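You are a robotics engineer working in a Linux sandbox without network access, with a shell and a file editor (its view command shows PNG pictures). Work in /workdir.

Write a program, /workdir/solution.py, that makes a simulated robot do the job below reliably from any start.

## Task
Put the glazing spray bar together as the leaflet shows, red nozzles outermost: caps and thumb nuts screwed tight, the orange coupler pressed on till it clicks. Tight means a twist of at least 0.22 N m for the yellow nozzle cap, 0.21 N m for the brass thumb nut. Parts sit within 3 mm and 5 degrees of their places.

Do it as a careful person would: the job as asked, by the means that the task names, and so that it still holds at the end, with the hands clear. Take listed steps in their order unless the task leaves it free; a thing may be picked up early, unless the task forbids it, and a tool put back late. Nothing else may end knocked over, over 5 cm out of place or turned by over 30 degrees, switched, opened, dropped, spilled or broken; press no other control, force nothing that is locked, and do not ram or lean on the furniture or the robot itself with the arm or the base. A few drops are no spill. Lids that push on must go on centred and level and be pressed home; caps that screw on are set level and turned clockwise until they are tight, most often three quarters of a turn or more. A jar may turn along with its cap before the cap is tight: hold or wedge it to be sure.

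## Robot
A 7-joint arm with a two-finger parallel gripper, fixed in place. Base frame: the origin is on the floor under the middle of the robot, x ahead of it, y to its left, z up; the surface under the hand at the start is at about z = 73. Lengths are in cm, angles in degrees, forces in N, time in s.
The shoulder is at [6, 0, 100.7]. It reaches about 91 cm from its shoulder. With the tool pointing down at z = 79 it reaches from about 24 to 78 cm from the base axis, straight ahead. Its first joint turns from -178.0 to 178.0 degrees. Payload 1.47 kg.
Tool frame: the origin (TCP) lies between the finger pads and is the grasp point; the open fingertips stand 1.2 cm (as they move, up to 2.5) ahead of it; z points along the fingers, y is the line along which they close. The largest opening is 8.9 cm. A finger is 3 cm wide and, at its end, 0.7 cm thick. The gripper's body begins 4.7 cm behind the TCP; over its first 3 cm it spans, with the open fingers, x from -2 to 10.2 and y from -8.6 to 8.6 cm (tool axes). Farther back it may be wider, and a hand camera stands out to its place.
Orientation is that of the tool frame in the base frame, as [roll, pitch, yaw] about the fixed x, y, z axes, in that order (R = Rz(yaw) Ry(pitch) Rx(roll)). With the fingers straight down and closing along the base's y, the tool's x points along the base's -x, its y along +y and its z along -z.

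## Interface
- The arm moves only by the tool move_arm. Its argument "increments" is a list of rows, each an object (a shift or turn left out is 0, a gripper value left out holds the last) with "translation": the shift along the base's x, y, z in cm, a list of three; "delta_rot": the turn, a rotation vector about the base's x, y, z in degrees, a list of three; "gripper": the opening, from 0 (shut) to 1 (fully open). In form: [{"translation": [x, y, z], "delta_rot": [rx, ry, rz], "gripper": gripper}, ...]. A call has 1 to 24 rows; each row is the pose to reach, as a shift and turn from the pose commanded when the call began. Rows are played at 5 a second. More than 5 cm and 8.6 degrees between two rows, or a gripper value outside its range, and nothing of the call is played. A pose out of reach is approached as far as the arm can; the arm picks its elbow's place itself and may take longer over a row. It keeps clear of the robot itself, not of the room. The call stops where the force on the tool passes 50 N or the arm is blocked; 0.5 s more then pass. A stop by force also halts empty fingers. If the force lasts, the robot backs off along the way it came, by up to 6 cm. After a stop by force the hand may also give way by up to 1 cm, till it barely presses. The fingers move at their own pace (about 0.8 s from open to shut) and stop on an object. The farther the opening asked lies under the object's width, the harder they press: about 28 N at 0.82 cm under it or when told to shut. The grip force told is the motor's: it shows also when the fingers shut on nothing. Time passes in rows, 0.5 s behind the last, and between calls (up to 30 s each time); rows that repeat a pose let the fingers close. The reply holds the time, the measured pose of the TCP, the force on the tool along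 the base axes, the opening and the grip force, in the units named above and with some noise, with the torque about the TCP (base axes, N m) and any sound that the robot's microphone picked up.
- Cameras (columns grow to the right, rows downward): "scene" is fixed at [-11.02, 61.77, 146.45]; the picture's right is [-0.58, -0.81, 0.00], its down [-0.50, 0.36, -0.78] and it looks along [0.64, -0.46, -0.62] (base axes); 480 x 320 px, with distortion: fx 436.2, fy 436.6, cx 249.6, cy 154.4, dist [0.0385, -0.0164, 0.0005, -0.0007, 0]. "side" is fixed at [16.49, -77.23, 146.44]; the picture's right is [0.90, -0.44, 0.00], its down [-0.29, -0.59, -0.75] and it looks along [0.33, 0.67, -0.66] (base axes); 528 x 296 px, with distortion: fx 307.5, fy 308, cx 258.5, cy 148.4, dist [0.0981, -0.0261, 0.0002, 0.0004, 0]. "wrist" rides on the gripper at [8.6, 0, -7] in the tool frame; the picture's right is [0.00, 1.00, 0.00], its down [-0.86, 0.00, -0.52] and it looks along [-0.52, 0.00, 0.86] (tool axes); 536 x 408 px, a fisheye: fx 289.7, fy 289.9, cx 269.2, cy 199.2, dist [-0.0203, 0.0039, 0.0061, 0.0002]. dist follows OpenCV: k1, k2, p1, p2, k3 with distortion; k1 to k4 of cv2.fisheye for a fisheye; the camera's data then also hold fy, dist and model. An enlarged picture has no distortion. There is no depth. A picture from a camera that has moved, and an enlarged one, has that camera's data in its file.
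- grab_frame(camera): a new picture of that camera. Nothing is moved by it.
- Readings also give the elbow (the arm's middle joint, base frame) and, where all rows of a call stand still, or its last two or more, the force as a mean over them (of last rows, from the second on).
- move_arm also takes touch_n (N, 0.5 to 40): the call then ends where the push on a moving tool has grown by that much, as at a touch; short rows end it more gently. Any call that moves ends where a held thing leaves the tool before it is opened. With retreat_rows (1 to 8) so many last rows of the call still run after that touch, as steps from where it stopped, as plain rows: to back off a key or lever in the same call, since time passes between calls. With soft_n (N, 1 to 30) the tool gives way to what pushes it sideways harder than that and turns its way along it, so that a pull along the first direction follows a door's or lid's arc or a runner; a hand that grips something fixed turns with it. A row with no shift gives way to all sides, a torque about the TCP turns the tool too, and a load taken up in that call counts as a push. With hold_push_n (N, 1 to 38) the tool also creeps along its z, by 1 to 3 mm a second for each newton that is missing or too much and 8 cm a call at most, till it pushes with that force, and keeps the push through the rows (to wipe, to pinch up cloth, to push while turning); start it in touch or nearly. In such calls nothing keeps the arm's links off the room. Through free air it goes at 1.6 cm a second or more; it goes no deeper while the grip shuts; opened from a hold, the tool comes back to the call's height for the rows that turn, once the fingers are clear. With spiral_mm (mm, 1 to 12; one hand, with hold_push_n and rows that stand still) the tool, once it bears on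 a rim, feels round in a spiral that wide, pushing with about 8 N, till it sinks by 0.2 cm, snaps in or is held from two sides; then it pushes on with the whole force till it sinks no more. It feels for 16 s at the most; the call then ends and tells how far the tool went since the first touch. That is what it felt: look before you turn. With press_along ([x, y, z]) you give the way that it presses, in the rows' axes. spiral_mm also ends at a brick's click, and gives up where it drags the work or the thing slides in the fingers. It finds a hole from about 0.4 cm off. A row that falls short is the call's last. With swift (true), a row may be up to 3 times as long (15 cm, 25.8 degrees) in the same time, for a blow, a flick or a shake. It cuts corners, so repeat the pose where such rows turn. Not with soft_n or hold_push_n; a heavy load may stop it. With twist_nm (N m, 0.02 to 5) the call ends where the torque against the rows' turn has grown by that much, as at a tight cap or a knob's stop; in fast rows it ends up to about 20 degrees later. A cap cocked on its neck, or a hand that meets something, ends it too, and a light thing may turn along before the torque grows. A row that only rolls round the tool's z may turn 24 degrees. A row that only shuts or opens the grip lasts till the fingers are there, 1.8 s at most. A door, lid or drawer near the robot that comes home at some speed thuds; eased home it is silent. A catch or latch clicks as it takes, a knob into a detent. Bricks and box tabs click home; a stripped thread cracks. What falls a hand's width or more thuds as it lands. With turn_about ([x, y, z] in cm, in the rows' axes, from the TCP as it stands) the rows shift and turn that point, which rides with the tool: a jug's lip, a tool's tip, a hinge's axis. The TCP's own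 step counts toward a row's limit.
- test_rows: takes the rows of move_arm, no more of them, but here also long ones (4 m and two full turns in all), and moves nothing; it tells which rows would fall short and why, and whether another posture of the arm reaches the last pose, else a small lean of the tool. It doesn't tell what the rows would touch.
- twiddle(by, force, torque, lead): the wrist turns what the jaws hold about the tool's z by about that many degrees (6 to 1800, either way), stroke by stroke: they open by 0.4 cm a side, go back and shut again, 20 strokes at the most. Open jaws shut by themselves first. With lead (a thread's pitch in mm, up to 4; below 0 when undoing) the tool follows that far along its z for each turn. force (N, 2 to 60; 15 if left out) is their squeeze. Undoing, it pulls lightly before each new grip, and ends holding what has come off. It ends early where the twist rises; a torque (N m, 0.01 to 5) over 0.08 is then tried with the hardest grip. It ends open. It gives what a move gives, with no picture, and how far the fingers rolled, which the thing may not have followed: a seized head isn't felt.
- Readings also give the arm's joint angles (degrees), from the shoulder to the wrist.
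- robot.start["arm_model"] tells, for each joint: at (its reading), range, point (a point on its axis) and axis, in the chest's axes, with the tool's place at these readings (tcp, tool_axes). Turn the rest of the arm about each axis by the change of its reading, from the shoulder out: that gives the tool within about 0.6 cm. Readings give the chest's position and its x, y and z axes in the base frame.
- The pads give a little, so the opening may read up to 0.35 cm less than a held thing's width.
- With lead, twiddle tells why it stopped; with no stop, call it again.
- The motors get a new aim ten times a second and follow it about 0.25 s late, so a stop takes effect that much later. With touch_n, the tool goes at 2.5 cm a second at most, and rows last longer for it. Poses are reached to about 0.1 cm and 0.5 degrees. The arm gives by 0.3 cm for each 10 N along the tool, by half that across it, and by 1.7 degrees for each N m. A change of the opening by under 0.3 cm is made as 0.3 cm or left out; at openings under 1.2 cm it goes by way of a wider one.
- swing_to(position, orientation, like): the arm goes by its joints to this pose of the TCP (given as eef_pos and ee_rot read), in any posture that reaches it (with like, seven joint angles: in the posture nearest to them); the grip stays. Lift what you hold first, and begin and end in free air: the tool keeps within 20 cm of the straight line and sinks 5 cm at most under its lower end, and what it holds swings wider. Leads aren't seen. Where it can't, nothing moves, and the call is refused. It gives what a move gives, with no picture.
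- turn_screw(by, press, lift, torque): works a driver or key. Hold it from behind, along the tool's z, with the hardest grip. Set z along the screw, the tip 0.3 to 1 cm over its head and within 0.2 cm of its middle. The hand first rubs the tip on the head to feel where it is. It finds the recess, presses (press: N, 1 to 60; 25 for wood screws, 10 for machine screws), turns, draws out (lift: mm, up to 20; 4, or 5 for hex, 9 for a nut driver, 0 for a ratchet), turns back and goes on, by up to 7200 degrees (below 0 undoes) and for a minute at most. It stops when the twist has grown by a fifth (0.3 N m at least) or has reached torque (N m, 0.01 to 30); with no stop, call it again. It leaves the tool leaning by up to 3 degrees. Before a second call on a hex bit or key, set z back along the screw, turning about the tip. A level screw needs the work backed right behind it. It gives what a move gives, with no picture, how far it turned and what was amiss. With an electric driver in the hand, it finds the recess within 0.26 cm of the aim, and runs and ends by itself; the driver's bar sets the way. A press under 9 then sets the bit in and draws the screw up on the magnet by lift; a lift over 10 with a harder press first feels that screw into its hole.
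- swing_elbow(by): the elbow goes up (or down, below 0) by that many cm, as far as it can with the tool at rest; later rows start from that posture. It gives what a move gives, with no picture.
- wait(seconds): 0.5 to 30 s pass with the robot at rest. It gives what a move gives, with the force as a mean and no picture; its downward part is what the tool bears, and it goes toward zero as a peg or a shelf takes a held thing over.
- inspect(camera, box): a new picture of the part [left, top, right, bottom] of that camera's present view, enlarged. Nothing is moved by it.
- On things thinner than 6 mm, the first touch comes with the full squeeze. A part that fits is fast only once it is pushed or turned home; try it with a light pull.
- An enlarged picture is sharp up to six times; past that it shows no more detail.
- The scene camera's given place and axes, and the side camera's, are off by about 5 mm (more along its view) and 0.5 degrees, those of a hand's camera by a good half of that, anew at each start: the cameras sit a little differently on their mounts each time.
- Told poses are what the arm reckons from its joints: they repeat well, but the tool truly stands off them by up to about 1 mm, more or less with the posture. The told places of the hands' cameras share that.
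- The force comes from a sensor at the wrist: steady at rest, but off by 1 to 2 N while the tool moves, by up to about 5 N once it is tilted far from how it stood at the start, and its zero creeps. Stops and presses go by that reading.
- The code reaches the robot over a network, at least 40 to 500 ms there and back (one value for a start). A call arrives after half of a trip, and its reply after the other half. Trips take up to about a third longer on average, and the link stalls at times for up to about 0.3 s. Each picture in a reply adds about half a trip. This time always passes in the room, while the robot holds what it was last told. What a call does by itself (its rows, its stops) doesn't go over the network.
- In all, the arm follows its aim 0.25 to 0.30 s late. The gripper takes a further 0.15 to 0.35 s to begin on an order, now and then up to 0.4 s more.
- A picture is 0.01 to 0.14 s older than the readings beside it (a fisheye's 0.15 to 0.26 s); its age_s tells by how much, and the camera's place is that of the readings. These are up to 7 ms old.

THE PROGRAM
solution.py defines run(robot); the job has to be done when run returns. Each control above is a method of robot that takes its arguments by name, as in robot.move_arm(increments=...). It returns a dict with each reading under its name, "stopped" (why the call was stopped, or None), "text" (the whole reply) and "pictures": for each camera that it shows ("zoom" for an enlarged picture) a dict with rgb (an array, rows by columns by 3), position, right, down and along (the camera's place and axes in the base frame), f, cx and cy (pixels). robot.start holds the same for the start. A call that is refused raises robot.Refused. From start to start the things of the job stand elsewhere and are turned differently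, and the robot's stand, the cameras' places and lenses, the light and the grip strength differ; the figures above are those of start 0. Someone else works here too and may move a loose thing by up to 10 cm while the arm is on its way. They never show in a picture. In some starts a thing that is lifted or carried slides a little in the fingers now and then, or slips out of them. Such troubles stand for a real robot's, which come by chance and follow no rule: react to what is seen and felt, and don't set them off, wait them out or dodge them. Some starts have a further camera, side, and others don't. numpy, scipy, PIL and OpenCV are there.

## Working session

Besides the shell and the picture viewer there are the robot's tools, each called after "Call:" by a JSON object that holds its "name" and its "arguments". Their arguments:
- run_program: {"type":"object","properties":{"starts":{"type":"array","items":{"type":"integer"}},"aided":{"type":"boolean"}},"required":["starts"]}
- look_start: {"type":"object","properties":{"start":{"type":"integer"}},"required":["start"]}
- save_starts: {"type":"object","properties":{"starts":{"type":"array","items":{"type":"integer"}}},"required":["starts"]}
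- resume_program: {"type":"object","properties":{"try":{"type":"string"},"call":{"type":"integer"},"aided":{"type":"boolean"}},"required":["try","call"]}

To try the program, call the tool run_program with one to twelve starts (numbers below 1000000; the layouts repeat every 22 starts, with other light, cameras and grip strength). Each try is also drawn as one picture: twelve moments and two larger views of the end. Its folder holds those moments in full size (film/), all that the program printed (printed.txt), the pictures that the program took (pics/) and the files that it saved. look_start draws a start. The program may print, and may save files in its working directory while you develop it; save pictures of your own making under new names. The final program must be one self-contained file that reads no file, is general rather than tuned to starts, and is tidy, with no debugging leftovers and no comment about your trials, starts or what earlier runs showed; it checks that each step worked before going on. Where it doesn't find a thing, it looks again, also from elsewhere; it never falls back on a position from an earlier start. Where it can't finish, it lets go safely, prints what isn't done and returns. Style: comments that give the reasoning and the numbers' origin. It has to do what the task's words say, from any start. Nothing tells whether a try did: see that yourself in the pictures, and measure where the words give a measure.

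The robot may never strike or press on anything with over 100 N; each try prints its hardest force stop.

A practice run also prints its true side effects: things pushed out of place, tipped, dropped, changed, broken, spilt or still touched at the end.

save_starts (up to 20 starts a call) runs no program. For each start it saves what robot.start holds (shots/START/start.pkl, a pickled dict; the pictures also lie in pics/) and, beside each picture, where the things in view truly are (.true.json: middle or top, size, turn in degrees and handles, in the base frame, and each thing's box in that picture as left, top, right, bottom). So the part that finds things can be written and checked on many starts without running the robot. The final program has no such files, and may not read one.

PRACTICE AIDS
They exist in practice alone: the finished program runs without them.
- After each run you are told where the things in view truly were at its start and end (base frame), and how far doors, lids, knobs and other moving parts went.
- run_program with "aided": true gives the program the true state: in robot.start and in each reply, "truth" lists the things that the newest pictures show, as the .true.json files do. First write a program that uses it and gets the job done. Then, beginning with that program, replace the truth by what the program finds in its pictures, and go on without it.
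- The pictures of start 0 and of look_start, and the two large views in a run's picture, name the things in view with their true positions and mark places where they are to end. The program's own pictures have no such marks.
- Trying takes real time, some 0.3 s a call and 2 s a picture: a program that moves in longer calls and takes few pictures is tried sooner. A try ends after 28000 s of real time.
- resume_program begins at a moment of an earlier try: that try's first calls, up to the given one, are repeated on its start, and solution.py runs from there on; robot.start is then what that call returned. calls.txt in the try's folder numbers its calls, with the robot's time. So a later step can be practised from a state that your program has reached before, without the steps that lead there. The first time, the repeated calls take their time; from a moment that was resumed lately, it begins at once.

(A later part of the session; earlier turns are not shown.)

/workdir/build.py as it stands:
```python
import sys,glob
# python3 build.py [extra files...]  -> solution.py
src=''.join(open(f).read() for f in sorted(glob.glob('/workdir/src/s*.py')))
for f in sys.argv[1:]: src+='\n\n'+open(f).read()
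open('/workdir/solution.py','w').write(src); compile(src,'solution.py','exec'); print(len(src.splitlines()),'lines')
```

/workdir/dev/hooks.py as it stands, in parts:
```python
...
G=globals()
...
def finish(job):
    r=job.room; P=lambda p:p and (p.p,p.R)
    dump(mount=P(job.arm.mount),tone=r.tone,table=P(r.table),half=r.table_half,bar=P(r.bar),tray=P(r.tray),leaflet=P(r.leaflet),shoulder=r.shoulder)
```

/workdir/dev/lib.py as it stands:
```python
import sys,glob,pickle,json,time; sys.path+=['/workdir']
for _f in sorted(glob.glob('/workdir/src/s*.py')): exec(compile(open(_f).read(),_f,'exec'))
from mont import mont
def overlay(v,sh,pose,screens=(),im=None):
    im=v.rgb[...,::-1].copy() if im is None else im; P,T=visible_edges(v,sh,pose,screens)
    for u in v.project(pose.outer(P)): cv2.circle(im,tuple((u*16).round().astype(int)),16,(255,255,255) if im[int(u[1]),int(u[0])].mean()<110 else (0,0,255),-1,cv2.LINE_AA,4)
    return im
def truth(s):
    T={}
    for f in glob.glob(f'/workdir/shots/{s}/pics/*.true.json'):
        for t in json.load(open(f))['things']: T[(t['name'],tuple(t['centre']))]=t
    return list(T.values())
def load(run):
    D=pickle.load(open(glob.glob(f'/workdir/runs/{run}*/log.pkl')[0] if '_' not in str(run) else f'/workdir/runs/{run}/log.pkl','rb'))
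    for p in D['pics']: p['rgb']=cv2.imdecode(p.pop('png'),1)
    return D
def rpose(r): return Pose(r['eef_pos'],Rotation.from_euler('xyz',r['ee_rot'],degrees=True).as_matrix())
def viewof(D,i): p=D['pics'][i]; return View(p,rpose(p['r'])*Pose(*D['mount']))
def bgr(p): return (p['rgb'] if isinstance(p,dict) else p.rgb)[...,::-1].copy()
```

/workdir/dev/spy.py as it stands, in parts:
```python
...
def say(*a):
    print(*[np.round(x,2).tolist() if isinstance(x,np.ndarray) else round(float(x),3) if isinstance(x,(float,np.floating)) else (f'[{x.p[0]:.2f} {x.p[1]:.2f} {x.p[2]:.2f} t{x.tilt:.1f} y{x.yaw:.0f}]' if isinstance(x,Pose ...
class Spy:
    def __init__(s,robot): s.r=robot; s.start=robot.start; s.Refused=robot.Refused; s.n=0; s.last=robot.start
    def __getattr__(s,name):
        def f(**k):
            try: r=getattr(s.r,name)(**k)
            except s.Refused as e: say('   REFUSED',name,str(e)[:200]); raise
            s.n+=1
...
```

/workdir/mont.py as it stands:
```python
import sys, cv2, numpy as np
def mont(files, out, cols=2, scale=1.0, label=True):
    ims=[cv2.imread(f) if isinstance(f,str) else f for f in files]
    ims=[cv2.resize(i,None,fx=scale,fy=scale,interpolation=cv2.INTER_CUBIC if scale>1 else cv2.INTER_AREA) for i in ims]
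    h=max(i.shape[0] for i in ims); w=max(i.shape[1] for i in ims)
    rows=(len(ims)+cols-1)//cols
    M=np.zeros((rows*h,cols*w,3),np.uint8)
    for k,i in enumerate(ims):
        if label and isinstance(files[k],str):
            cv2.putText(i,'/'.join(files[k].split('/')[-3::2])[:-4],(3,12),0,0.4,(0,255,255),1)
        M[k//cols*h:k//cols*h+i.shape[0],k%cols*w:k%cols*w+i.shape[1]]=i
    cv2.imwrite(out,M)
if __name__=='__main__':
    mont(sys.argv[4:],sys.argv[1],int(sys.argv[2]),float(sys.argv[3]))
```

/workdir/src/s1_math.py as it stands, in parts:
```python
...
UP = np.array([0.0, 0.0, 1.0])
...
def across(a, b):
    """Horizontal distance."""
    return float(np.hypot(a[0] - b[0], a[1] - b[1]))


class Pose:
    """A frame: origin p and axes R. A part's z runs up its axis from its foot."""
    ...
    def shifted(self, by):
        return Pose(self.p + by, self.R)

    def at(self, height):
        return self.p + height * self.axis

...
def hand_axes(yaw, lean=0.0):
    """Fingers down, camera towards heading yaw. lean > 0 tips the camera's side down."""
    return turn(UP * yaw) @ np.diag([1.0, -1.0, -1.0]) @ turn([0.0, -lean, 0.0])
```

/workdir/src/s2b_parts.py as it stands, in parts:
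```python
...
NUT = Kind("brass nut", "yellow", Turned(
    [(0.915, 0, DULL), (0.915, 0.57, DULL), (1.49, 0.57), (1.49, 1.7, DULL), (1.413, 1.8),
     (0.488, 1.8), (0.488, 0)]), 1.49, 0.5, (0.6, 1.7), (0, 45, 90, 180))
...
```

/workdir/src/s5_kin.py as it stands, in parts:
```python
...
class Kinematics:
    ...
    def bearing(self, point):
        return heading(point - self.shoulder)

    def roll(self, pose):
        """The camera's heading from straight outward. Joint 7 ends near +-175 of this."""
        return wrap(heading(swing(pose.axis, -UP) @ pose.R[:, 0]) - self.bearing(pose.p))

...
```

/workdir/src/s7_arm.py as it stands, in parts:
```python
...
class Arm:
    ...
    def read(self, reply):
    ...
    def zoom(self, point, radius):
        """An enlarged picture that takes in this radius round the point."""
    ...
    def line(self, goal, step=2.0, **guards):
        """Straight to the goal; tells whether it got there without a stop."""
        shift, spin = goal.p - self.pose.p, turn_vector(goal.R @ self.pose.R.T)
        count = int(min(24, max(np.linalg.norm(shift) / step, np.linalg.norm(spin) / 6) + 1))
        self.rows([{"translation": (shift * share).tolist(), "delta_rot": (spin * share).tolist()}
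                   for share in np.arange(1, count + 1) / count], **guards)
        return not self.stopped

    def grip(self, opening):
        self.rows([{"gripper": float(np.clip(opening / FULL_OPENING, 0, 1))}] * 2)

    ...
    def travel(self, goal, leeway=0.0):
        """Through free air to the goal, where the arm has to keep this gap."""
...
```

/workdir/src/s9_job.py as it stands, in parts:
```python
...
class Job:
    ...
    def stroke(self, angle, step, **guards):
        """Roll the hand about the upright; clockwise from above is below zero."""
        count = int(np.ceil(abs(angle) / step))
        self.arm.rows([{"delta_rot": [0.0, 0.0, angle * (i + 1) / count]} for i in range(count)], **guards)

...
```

View /workdir/runs/010_start0/film.png

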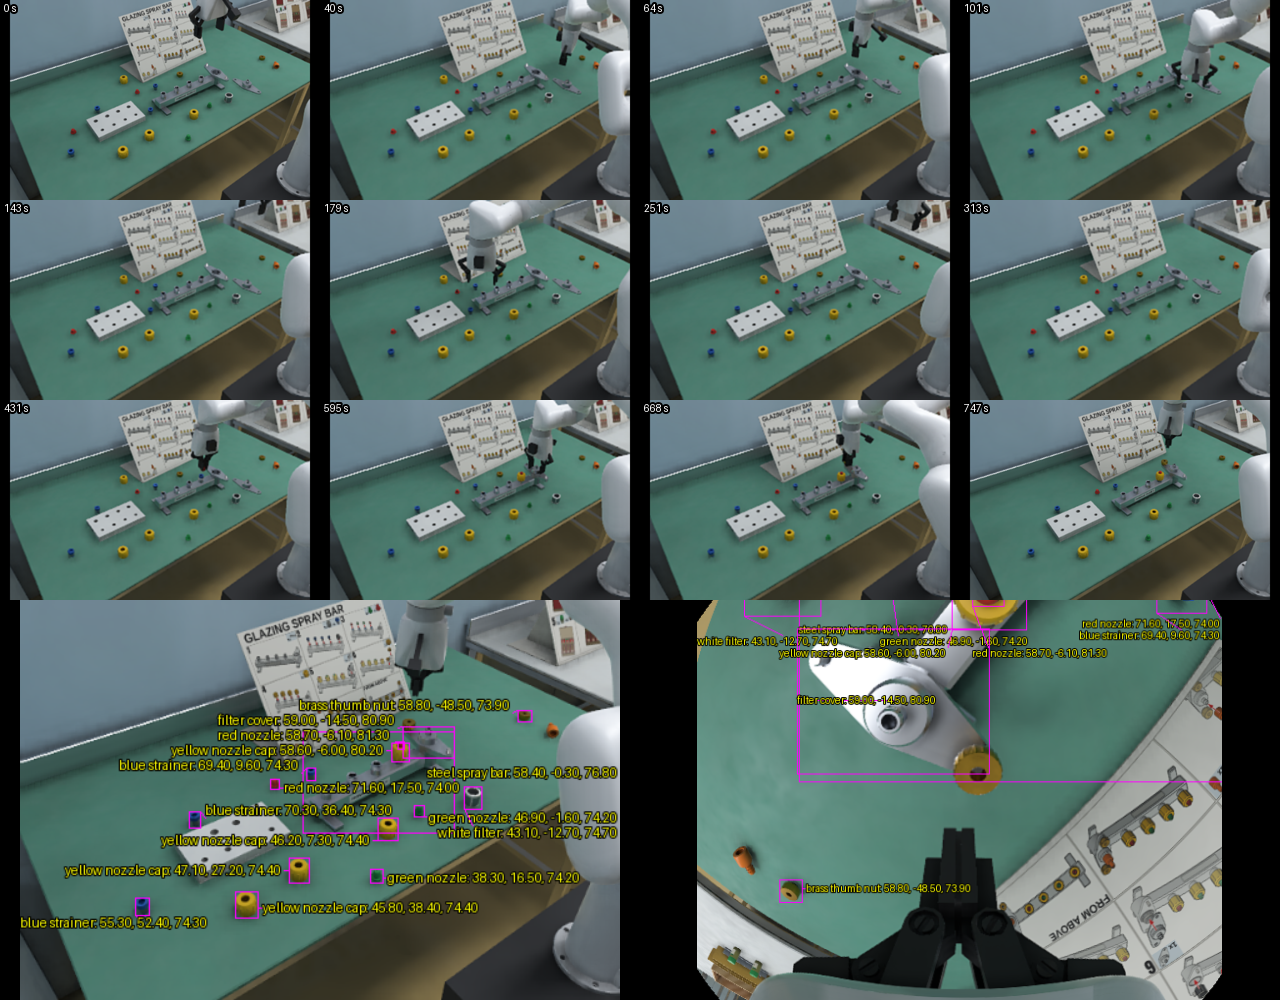

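```bash
cd /workdir && cat > dev/mkstate.py <<'EOF'
import sys,pickle,glob,numpy as np
D=pickle.load(open(glob.glob(f'/workdir/runs/{sys.argv[1]}*/log.pkl')[0],'rb'))
P=lambda p:'None' if p is None else f'Pose({p[0].tolist()},{p[1].tolist()})'
open('/workdir/dev/state.py','w').write(f'''
def restore(job):
    r=job.room; job.arm.mount={P(D['mount'])}; r.tone=np.array({D['tone'].tolist()},np.float32); r.table={P(D['table'])}; r.table_half=np.array({D['half'].tolist()})
    r.bar={P(D['bar'])}; r.tray={P(D['tray'])}; r.leaflet={P(D['leaflet'])}; job.calibrated=True
''')
EOF
python3 dev/mkstate.py 010 && cat > dev/t4.py <<'EOF'
def run(robot):
    job=Job(Spy(robot)); restore(job); arm=job.arm; room=job.room
    try:
        home=room.bar*room.seats[-3].home; say('home',home,room.bar*room.seats[-2].home)
        if across(home.p,arm.pose.p)>1: home=room.bar*room.seats[-2].home
        def look():
            v=arm.zoom(home.at(1.5),2.6); G['fit'](v,NUT.shape,home.shifted(.3*UP),.3,rise=.4)
        for i in range(14):
            arm.grip(3.9); job.stroke(120-job.kinematics.roll(arm.pose),22); look(); arm.grip(0)
            job.stroke(-230,10,twist_nm=0.14)
            if arm.stopped: break
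        for i in range(6):
            job.stroke(-1,1)
            if arm.torque[2]>.3: break
        arm.grip(3.9); look()
        arm.line(arm.pose.shifted(6*UP)); look()
        for lean in(-50,25):
            axes=hand_axes(job.kinematics.bearing(home.p)+(90 if lean<0 else -90),lean)
            with suppress(NoWay): arm.travel(Pose(home.at(1)-axes@[0,0,6],axes)); look()
    finally: finish(job)
EOF
python3 build.py dev/spy.py dev/hooks.py dev/state.py dev/t4.py
```

```text
1730 lines
```

Call:
{"name": "resume_program", "arguments": {"try": "010_start0", "call": 434}}

```text
start 0: the program crashed; ended at 746 s after 0 calls; force stops 0; side effects: spray nut is still touched; picture: runs/011_start0/film.png
truly, at the start (base frame, cm): steel spray bar middle [57.9, -0.5, 76.8], turned -91.0 degrees; blue strainer middle [70.3, 36.4, 74.3], turned 7.0 degrees; red nozzle middle [71.6, 17.5, 74.0], turned -19.0 degrees; blue strainer middle [57.4, 19.9, 74.3], turned -125.0 degrees; green nozzle middle [38.3, 16.5, 74.2], turned 154.0 degrees; blue strainer middle [55.3, 52.4, 74.3], turned 43.0 degrees; green nozzle middle [46.9, -1.6, 74.2], turned 128.0 degrees; blue strainer middle [69.4, 9.6, 74.3], turned -125.0 degrees; red nozzle middle [64.9, 48.3, 74.0], turned -91.0 degrees; white filter middle [45.3, -10.6, 74.7], turned 99.0 degrees; filter cover middle [47.8, -24.8, 74.7], turned -84.0 degrees; yellow nozzle cap middle [45.8, 38.4, 74.4], turned -18.0 degrees; yellow nozzle cap middle [46.2, 7.3, 74.4], turned 161.0 degrees; yellow nozzle cap middle [47.1, 27.2, 74.4], turned 74.0 degrees; yellow nozzle cap middle [82.4, 18.1, 74.4], turned 37.0 degrees; brass thumb nut middle [58.8, -48.5, 73.9], turned -142.0 degrees
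truly, at the end (base frame, cm): steel spray bar middle [57.9, -0.5, 76.8], turned -91.0 degrees; blue strainer middle [70.3, 36.4, 74.3], turned 7.0 degrees; red nozzle middle [71.6, 17.5, 74.0], turned -19.0 degrees; blue strainer middle [57.9, -6.1, 79.5], turned -152.0 degrees; green nozzle middle [38.3, 16.5, 74.2], turned 154.0 degrees; blue strainer middle [55.3, 52.4, 74.3], turned 43.0 degrees; green nozzle middle [46.9, -1.6, 74.2], turned 128.0 degrees; blue strainer middle [69.4, 9.6, 74.3], turned -125.0 degrees; red nozzle middle [57.8, -6.1, 81.3], turned -141.0 degrees; white filter middle [43.1, -12.7, 74.7], turned 39.0 degrees; filter cover middle [57.7, -14.6, 80.9], turned -91.0 degrees; yellow nozzle cap middle [45.8, 38.4, 74.4], turned -18.0 degrees; yellow nozzle cap middle [46.2, 7.3, 74.4], turned 161.0 degrees; yellow nozzle cap middle [47.1, 27.2, 74.4], turned 74.0 degrees; yellow nozzle cap middle [57.9, -6.2, 80.2], turned 6.0 degrees; brass thumb nut middle [58.8, -48.5, 73.9], turned -142.0 degrees
Traceback (most recent call last):
  File "solution.py", line 1712, in run
    job=Job(Spy(robot)); restore(job); arm=job.arm; room=job.room
  File "solution.py", line 1279, in __init__
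    self.arm = Arm(robot, self.room, self.kinematics)
               ~~~^^^^^^^^^^^^^^^^^^^^^^^^^^^^^^^^^^^
  File "solution.py", line 924, in __init__
    self.lens = robot.start["pictures"]["wrist"]
                ~~~~~~~~~~~~~~~~~~~~~~~^^^^^^^^^
KeyError: 'wrist'
```

```bash
cd /workdir && python3 - <<'EOF'
s=open('dev/spy.py').read()
s=s.replace("s.n=0; s.last=robot.start\n","s.n=0; s.last=robot.start\n    def fix(s):\n        if 'wrist' not in s.start.get('pictures',{}): s.start=dict(s.start,pictures=s.r.grab_frame(camera='wrist')['pictures'])\n        return s\n")
open('dev/spy.py','w').write(s)
EOF
sed -i 's/Job(Spy(robot))/Job(Spy(robot).fix())/' dev/t4.py && python3 build.py dev/spy.py dev/hooks.py dev/state.py dev/t4.py
```

```text
1733 lines
```

Call:
{"name": "resume_program", "arguments": {"try": "010_start0", "call": 434}}

```text
start 0: the program ran to its end; ended at 779 s after 26 calls; force stops 0; side effects: none; picture: runs/012_start0/film.png
truly, at the start (base frame, cm): steel spray bar middle [57.9, -0.5, 76.8], turned -91.0 degrees; blue strainer middle [70.3, 36.4, 74.3], turned 7.0 degrees; red nozzle middle [71.6, 17.5, 74.0], turned -19.0 degrees; blue strainer middle [57.4, 19.9, 74.3], turned -125.0 degrees; green nozzle middle [38.3, 16.5, 74.2], turned 154.0 degrees; blue strainer middle [55.3, 52.4, 74.3], turned 43.0 degrees; green nozzle middle [46.9, -1.6, 74.2], turned 128.0 degrees; blue strainer middle [69.4, 9.6, 74.3], turned -125.0 degrees; red nozzle middle [64.9, 48.3, 74.0], turned -91.0 degrees; white filter middle [45.3, -10.6, 74.7], turned 99.0 degrees; filter cover middle [47.8, -24.8, 74.7], turned -84.0 degrees; yellow nozzle cap middle [45.8, 38.4, 74.4], turned -18.0 degrees; yellow nozzle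 cap middle [46.2, 7.3, 74.4], turned 161.0 degrees; yellow nozzle cap middle [47.1, 27.2, 74.4], turned 74.0 degrees; yellow nozzle cap middle [82.4, 18.1, 74.4], turned 37.0 degrees; brass thumb nut middle [58.8, -48.5, 73.9], turned -142.0 degrees
truly, at the end (base frame, cm): steel spray bar middle [57.9, -0.5, 76.8], turned -91.0 degrees; blue strainer middle [70.3, 36.4, 74.3], turned 7.0 degrees; red nozzle middle [71.6, 17.5, 74.0], turned -19.0 degrees; green nozzle middle [38.3, 16.5, 74.2], turned 154.0 degrees; blue strainer middle [55.3, 52.4, 74.3], turned 43.0 degrees; green nozzle middle [46.9, -1.6, 74.2], turned 128.0 degrees; blue strainer middle [69.4, 9.6, 74.3], turned -125.0 degrees; red nozzle middle [57.8, -6.1, 81.3], turned -141.0 degrees; white filter middle [43.1, -12.7, 74.7], turned 39.0 degrees; filter cover middle [57.7, -14.6, 80.9], turned -91.0 degrees; yellow nozzle cap middle [45.8, 38.4, 74.4], turned -18.0 degrees; yellow nozzle cap middle [46.2, 7.3, 74.4], turned 161.0 degrees; yellow nozzle cap middle [47.1, 27.2, 74.4], turned 74.0 degrees; yellow nozzle cap middle [57.8, -6.2, 80.2], turned 6.0 degrees; brass thumb nut middle [58.8, -48.5, 73.9], turned -142.0 degrees; brass thumb nut middle [63.8, -14.8, 80.5], turned 164.0 degrees
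```

```bash
cd /workdir && cut -c1-200 runs/012_start0/log.txt; cat > /tmp/a.py <<'EOF'
import sys; sys.path+=['/workdir/dev']
from lib import *
D=load('012'); ims=[]
for i,p in enumerate(D['pics']):
    if 'pose' in p: ims.append(overlay(viewof(D,i),NUT.shape,Pose(*p['pose'])))
mont(ims[-6:],'/tmp/m.png',3,0.8)
EOF
python3 /tmp/a.py
```

```text
home [63.76 -14.84 79.55 t0.0 y89] [51.60 -14.66 79.55 t0.0 y89]
   #1 move_arm  [63.78, -14.76, 82.91] w 3.84 gf 0.1 F [0.5, 0.0, 0.0] Tz 0.01
   #2 move_arm  [63.77, -14.77, 82.89] w 3.84 gf 0.0 F [0.4, 0.0, 0.0] Tz 0.01
   #4 pic 0
 fit  brass nut d [-0.02, 0.17, -0.23] tilt 0.9 m 0.484 pic 0
   #5 move_arm  [63.78, -14.76, 82.9] w 3.0 gf 28.3 F [0.7, 0.4, 0.0] Tz 0.01
   #6 move_arm {'twist_nm': 0.14} [63.81, -14.78, 82.88] w 3.0 gf 28.0 F [1.4, -0.4, 0.2] Tz -0.04 STOP stopped in row 11: the torque grew by the amount asked; the commanded pose is now the measured o
   #7 move_arm  [63.81, -14.78, 82.87] w 3.0 gf 27.8 F [1.3, -0.4, -0.1] Tz -0.04
   #8 move_arm  [63.81, -14.78, 82.87] w 3.0 gf 27.7 F [0.6, 0.1, 0.1] Tz 0.04
   #9 move_arm  [63.81, -14.78, 82.87] w 2.96 gf 28.1 F [0.8, 0.3, 0.0] Tz 0.13
   #10 move_arm  [63.81, -14.78, 82.87] w 2.96 gf 27.9 F [0.3, 0.2, -0.1] Tz 0.15
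   #11 move_arm  [63.81, -14.78, 82.87] w 2.96 gf 27.9 F [0.4, 0.4, 0.1] Tz 0.19
   #12 move_arm  [63.81, -14.78, 82.87] w 2.96 gf 27.9 F [0.7, 0.2, 0.0] Tz 0.04
   #13 move_arm  [63.81, -14.79, 82.87] w 3.92 gf 0.1 F [0.5, 0.2, -0.1] Tz 0.02
   #15 pic 1
 fit  brass nut d [0.24, 0.11, -0.18] tilt 0.6 m 0.394 pic 1
   #16 move_arm  [63.76, -14.76, 88.86] w 3.92 gf 0.1 F [0.6, 0.4, -0.2] Tz 0.0
   #18 pic 2
 fit  brass nut d [-0.02, 0.04, -0.4] tilt 0.3 m 0.687 pic 2
   #19 swing_to  [63.82, -14.73, 91.02] w 3.92 gf 0.0 F [0.2, 0.2, 0.0] Tz 0.0
   #20 swing_to  [62.59, -19.26, 84.46] w 3.92 gf 0.0 F [0.4, 0.3, -0.3] Tz 0.04
   #22 pic 3
 fit  brass nut d [-0.0, 0.05, -0.12] tilt 0.2 m 0.349 pic 3
   #23 swing_to  [63.12, -17.28, 85.99] w 3.92 gf 0.2 F [0.4, 0.2, -0.3] Tz 0.03
   #25 pic 4
 fit  brass nut d [-0.0, 0.0, -0.34] tilt 0.7 m 0.733 pic 4
```

View /tmp/m.png

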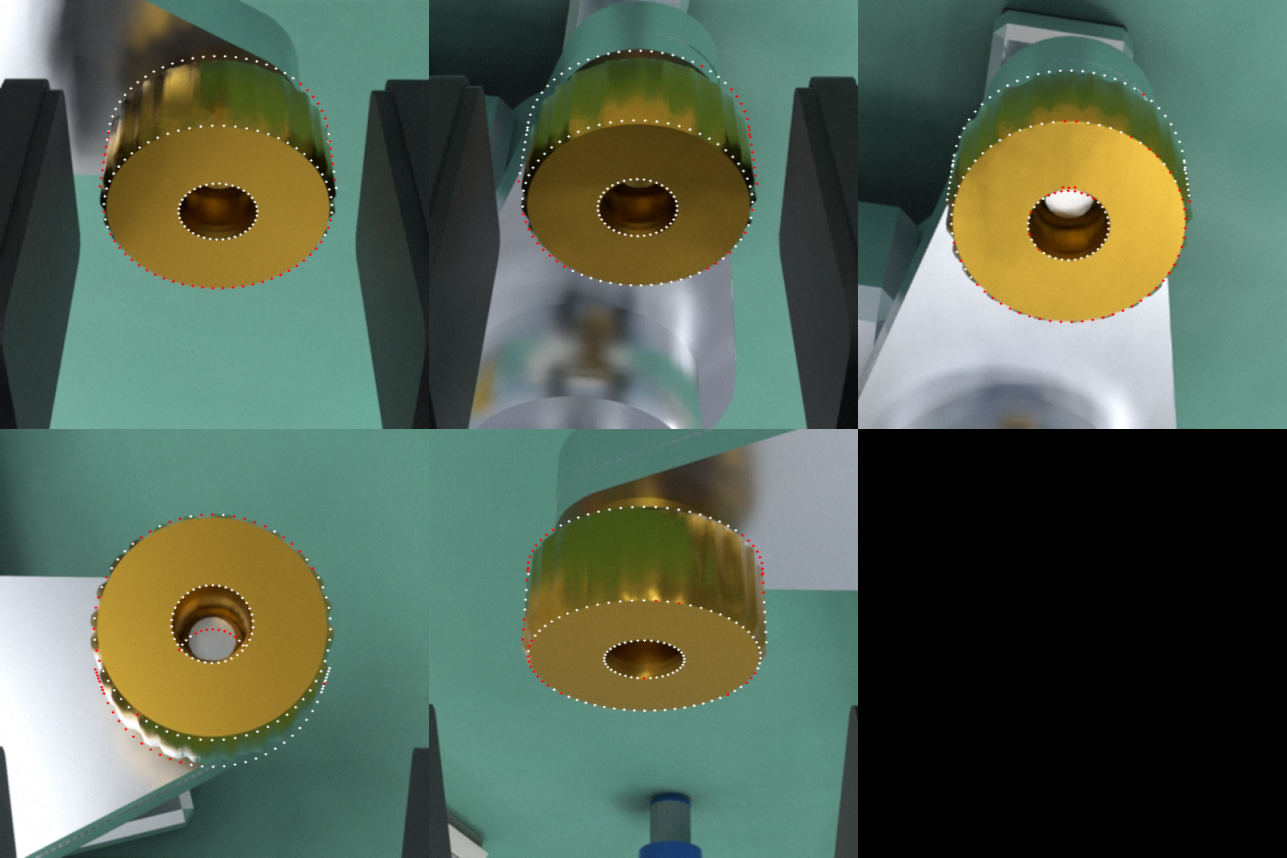

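```bash
cd /workdir && cat > dev/t4.py <<'EOF'
def run(robot):
    job=Job(Spy(robot).fix()); restore(job); arm=job.arm; room=job.room
    try:
        job.stroke(-230,6,twist_nm=0.14); say(arm.text[-400:]); say('roll',job.kinematics.roll(arm.pose))
        for i in range(14):
            job.stroke(-1,1); say('roll',job.kinematics.roll(arm.pose))
        for i in range(8):
            job.stroke(-3,1); say('roll',job.kinematics.roll(arm.pose))
        job.stroke(-20,1,twist_nm=0.3); say('roll',job.kinematics.roll(arm.pose))
        arm.grip(3.9)
        job.stroke(60,20)
        arm.read(arm.robot.twiddle(by=90,torque=0.3,force=60,lead=1)); say(arm.text)
    finally: finish(job)
EOF
python3 build.py dev/spy.py dev/hooks.py dev/state.py dev/t4.py
```

```text
1726 lines
```

Call:
{"name": "resume_program", "arguments": {"try": "010_start0", "call": 434}}

```text
start 0: the program crashed; ended at 747 s after 2 calls; force stops 0; side effects: spray nut is still touched; picture: runs/013_start0/film.png
truly, at the start (base frame, cm): steel spray bar middle [57.9, -0.5, 76.8], turned -91.0 degrees; blue strainer middle [70.3, 36.4, 74.3], turned 7.0 degrees; red nozzle middle [71.6, 17.5, 74.0], turned -19.0 degrees; blue strainer middle [57.4, 19.9, 74.3], turned -125.0 degrees; green nozzle middle [38.3, 16.5, 74.2], turned 154.0 degrees; blue strainer middle [55.3, 52.4, 74.3], turned 43.0 degrees; green nozzle middle [46.9, -1.6, 74.2], turned 128.0 degrees; blue strainer middle [69.4, 9.6, 74.3], turned -125.0 degrees; red nozzle middle [64.9, 48.3, 74.0], turned -91.0 degrees; white filter middle [45.3, -10.6, 74.7], turned 99.0 degrees; filter cover middle [47.8, -24.8, 74.7], turned -84.0 degrees; yellow nozzle cap middle [45.8, 38.4, 74.4], turned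 -18.0 degrees; yellow nozzle cap middle [46.2, 7.3, 74.4], turned 161.0 degrees; yellow nozzle cap middle [47.1, 27.2, 74.4], turned 74.0 degrees; yellow nozzle cap middle [82.4, 18.1, 74.4], turned 37.0 degrees; brass thumb nut middle [58.8, -48.5, 73.9], turned -142.0 degrees
truly, at the end (base frame, cm): steel spray bar middle [57.9, -0.5, 76.8], turned -91.0 degrees; blue strainer middle [70.3, 36.4, 74.3], turned 7.0 degrees; red nozzle middle [71.6, 17.5, 74.0], turned -19.0 degrees; green nozzle middle [38.3, 16.5, 74.2], turned 154.0 degrees; blue strainer middle [55.3, 52.4, 74.3], turned 43.0 degrees; green nozzle middle [46.9, -1.6, 74.2], turned 128.0 degrees; blue strainer middle [69.4, 9.6, 74.3], turned -125.0 degrees; red nozzle middle [57.8, -6.1, 81.3], turned -141.0 degrees; white filter middle [43.1, -12.7, 74.7], turned 39.0 degrees; filter cover middle [57.7, -14.6, 80.9], turned -91.0 degrees; yellow nozzle cap middle [45.8, 38.4, 74.4], turned -18.0 degrees; yellow nozzle cap middle [46.2, 7.3, 74.4], turned 161.0 degrees; yellow nozzle cap middle [47.1, 27.2, 74.4], turned 74.0 degrees; yellow nozzle cap middle [57.9, -6.2, 80.2], turned 6.0 degrees; brass thumb nut middle [58.8, -48.5, 73.9], turned -142.0 degrees; brass thumb nut middle [63.8, -14.8, 80.5], turned -105.0 degrees
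Traceback (most recent call last):
  File "solution.py", line 1717, in run
    job.stroke(-230,6,twist_nm=0.14); say(arm.text[-400:]); say('roll',job.kinematics.roll(arm.pose))
    ~~~~~~~~~~^^^^^^^^^^^^^^^^^^^^^^
  File "solution.py", line 1590, in stroke
    self.arm.rows([{"delta_rot": [0.0, 0.0, angle * (i + 1) / count]} for i in range(count)], **guards)
    ~~~~~~~~~~~~~^^^^^^^^^^^^^^^^^^^^^^^^^^^^^^^^^^^^^^^^^^^^^^^^^^^^^^^^^^^^^^^^^^^^^^^^^^^^^^^^^^^^^^
  File "solution.py", line 961, in rows
    self.read(self.robot.move_arm(increments=rows, **guards))
              ~~~~~~~~~~~~~~~~~~~^^^^^^^^^^^^^^^^^^^^^^^^^^^
  File "solution.py", line 1656, in f
    try: r=getattr(s.r,name)(**k)
           ~~~~~~~~~~~~~~~~~^^^^^
Refused: the rows must be a list of 1 to 24 entries
```

```bash
cd /workdir && cat runs/013_start0/log.txt | sed 's/move_arm//' | awk '/^roll/{printf " %s\n",$0;next}{printf "%s", substr($0,1,600); if($0!~/^   #/)printf "\n"}'
```

```text
   REFUSED  the rows must be a list of 1 to 24 entries
```

```bash
cd /workdir && sed -i 's/job.stroke(-230,6,/job.stroke(-140,6,/' dev/t4.py && python3 build.py dev/spy.py dev/hooks.py dev/state.py dev/t4.py
cat > lg.sh <<'EOF'
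cat runs/$1*/log.txt | sed 's/move_arm//' | awk '/^roll/{printf " %s\n",$0;next}{printf "%s", substr($0,1,600); if($0!~/^   #/)printf "\n"}'
EOF
```

```text
1726 lines
```

Call:
{"name": "resume_program", "arguments": {"try": "010_start0", "call": 434}}

```text
start 0: the program ran to its end; ended at 794 s after 28 calls; force stops 0; side effects: none; picture: runs/014_start0/film.png
truly, at the start (base frame, cm): steel spray bar middle [57.9, -0.5, 76.8], turned -91.0 degrees; blue strainer middle [70.3, 36.4, 74.3], turned 7.0 degrees; red nozzle middle [71.6, 17.5, 74.0], turned -19.0 degrees; blue strainer middle [57.4, 19.9, 74.3], turned -125.0 degrees; green nozzle middle [38.3, 16.5, 74.2], turned 154.0 degrees; blue strainer middle [55.3, 52.4, 74.3], turned 43.0 degrees; green nozzle middle [46.9, -1.6, 74.2], turned 128.0 degrees; blue strainer middle [69.4, 9.6, 74.3], turned -125.0 degrees; red nozzle middle [64.9, 48.3, 74.0], turned -91.0 degrees; white filter middle [45.3, -10.6, 74.7], turned 99.0 degrees; filter cover middle [47.8, -24.8, 74.7], turned -84.0 degrees; yellow nozzle cap middle [45.8, 38.4, 74.4], turned -18.0 degrees; yellow nozzle cap middle [46.2, 7.3, 74.4], turned 161.0 degrees; yellow nozzle cap middle [47.1, 27.2, 74.4], turned 74.0 degrees; yellow nozzle cap middle [82.4, 18.1, 74.4], turned 37.0 degrees; brass thumb nut middle [58.8, -48.5, 73.9], turned -142.0 degrees
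truly, at the end (base frame, cm): steel spray bar middle [57.9, -0.5, 76.8], turned -91.0 degrees; blue strainer middle [70.3, 36.4, 74.3], turned 7.0 degrees; red nozzle middle [71.6, 17.5, 74.0], turned -19.0 degrees; green nozzle middle [38.3, 16.5, 74.2], turned 154.0 degrees; blue strainer middle [55.3, 52.4, 74.3], turned 43.0 degrees; green nozzle middle [46.9, -1.6, 74.2], turned 128.0 degrees; blue strainer middle [69.4, 9.6, 74.3], turned -125.0 degrees; red nozzle middle [57.8, -6.1, 81.3], turned -141.0 degrees; white filter middle [43.1, -12.7, 74.7], turned 39.0 degrees; filter cover middle [57.7, -14.6, 80.9], turned -91.0 degrees; yellow nozzle cap middle [45.8, 38.4, 74.4], turned -18.0 degrees; yellow nozzle cap middle [46.2, 7.3, 74.4], turned 161.0 degrees; yellow nozzle cap middle [47.1, 27.2, 74.4], turned 74.0 degrees; yellow nozzle cap middle [57.8, -6.2, 80.2], turned 6.0 degrees; brass thumb nut middle [58.8, -48.5, 73.9], turned -142.0 degrees; brass thumb nut middle [63.8, -14.8, 80.5], turned 153.0 degrees
```

```bash
cd /workdir && sh lg.sh 014
```

```text
   #1  {'twist_nm': 0.14} [63.81, -14.77, 82.88] w 2.88 gf 27.6 F [0.0, 0.6, 0.8] Tz -0.12 STOP stopped in row 18: the torque grew by the amount asked; the commanded pose is now the measured one: [0.13, 0.16, -0.12]
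grip_width: 2.88
grip_force: 27.6
joint angles: [-7.1, 33.2, -8.8, 94.9, 6.1, 52.5, -46.8]
elbow: [26.11, -3.31, 122.4]
joints allow a turn about the tool's z of: [250.0, -160.0]
chest position: [0.01, 0.01, 100.71]
chest axes: [[1.0, 0.0, 0.0], [0.0, 1.0, 0.0], [0.0, 0.0, 1.0]]
stopped in row 18: the torque grew by the amount asked; the commanded pose is now the measured one
 roll 42.944
   #2   [63.81, -14.77, 82.88] w 2.88 gf 27.8 F [1.0, -0.3, -0.1] Tz 0.16 roll 42.944
   #3   [63.81, -14.77, 82.88] w 2.88 gf 27.9 F [1.2, -0.3, -0.2] Tz 0.15 roll 41.844
   #4   [63.82, -14.77, 82.88] w 2.88 gf 28.3 F [0.8, 0.0, 0.0] Tz 0.12 roll 41.041
   #5   [63.82, -14.77, 82.88] w 2.88 gf 28.1 F [-0.1, 0.0, 0.5] Tz 0.25 roll 39.941
   #6   [63.82, -14.77, 82.88] w 2.88 gf 27.9 F [0.5, 0.2, -0.1] Tz 0.27 roll 39.041
   #7   [63.82, -14.77, 82.88] w 2.88 gf 27.9 F [0.7, 0.0, 0.3] Tz 0.32 roll 37.941
   #8   [63.82, -14.77, 82.88] w 2.88 gf 28.3 F [0.5, 0.1, 0.1] Tz 0.33 roll 37.241
   #9   [63.82, -14.77, 82.88] w 2.92 gf 27.7 F [0.6, 0.1, 0.0] Tz 0.3 roll 36.241
   #10   [63.82, -14.77, 82.88] w 2.92 gf 28.3 F [0.5, -0.2, 0.0] Tz 0.39 roll 35.241
   #11   [63.82, -14.77, 82.88] w 2.92 gf 28.2 F [0.6, -0.1, 0.2] Tz 0.38 roll 34.241
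   #12   [63.83, -14.77, 82.88] w 2.92 gf 28.4 F [0.6, -0.1, 0.1] Tz 0.4 roll 33.339
   #13   [63.83, -14.77, 82.88] w 2.92 gf 27.6 F [0.4, -0.2, -0.1] Tz 0.46 roll 32.339
   #14   [63.83, -14.76, 82.87] w 2.92 gf 27.9 F [0.5, -0.3, 0.0] Tz 0.46 roll 31.33
   #15   [63.83, -14.76, 82.87] w 2.92 gf 27.6 F [0.4, -0.5, 0.0] Tz 0.48 roll 30.43
   #16   [63.84, -14.76, 82.86] w 2.96 gf 27.4 F [1.6, 1.0, -0.2] Tz 0.39 roll 27.127
   #17   [63.78, -14.78, 82.86] w 2.96 gf 27.7 F [0.3, 1.0, 0.1] Tz 0.32 roll 24.16
   #18   [63.78, -14.78, 82.86] w 3.0 gf 28.1 F [0.5, 0.2, -0.2] Tz 0.31 roll 20.96
   #19   [63.8, -14.78, 82.86] w 3.0 gf 27.9 F [0.4, -0.3, 0.1] Tz 0.28 roll 17.955
   #20   [63.81, -14.78, 82.86] w 3.0 gf 27.8 F [0.7, 0.0, 0.0] Tz 0.2 roll 15.053
   #21   [63.8, -14.78, 82.86] w 2.96 gf 27.5 F [0.4, 0.3, 0.0] Tz 0.2 roll 11.955
   #22   [63.8, -14.78, 82.86] w 2.96 gf 28.6 F [0.4, 0.1, 0.2] Tz 0.15 roll 8.755
   #23   [63.8, -14.78, 82.86] w 2.92 gf 28.0 F [0.5, 0.2, 0.1] Tz 0.07 roll 5.555
   #24  {'twist_nm': 0.3} [63.81, -14.78, 82.86] w 2.92 gf 27.7 F [0.9, 0.2, -0.1] Tz 0.16 STOP stopped in row 6: the torque grew by the amount asked; the commanded pose is now the measured one roll 1.353
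   #25   [63.81, -14.78, 82.86] w 3.84 gf 0.1 F [0.4, 0.3, 0.1] Tz 0.0   #26   [63.84, -14.79, 82.88] w 3.84 gf 0.1 F [0.4, 0.0, -0.2] Tz 0.01   #27 twiddle {'by': 90, 'torque': 0.3, 'force': 60, 'lead': 1} [63.78, -14.76, 82.87] w 4.48 gf 0.1 F [0.5, 0.1, 0.1] Tz 0.02 STOP the twist at the wrist rose to the torque asked forclock: 794.1
eef_pos: [63.78, -14.76, 82.87]
ee_rot: [180.0, 0.0, 44.4]
force: [0.5, 0.1, 0.1]
mean force: [0.5, 0.21, 0.12]
wrist_torque: [0.0, 0.08, 0.02]
grip_width: 4.48
grip_force: 0.1
joint angles: [-10.4, 32.9, -4.7, 95.2, 3.2, 52.1, -60.7]
elbow: [25.9, -4.1, 122.48]
chest position: [0.01, 0.01, 100.71]
chest axes: [[1.0, 0.0, 0.0], [0.0, 1.0, 0.0], [0.0, 0.0, 1.0]]
fingers rolled: 1.0
strokes: 2
stopped: the twist at the wrist rose to the torque asked for
```

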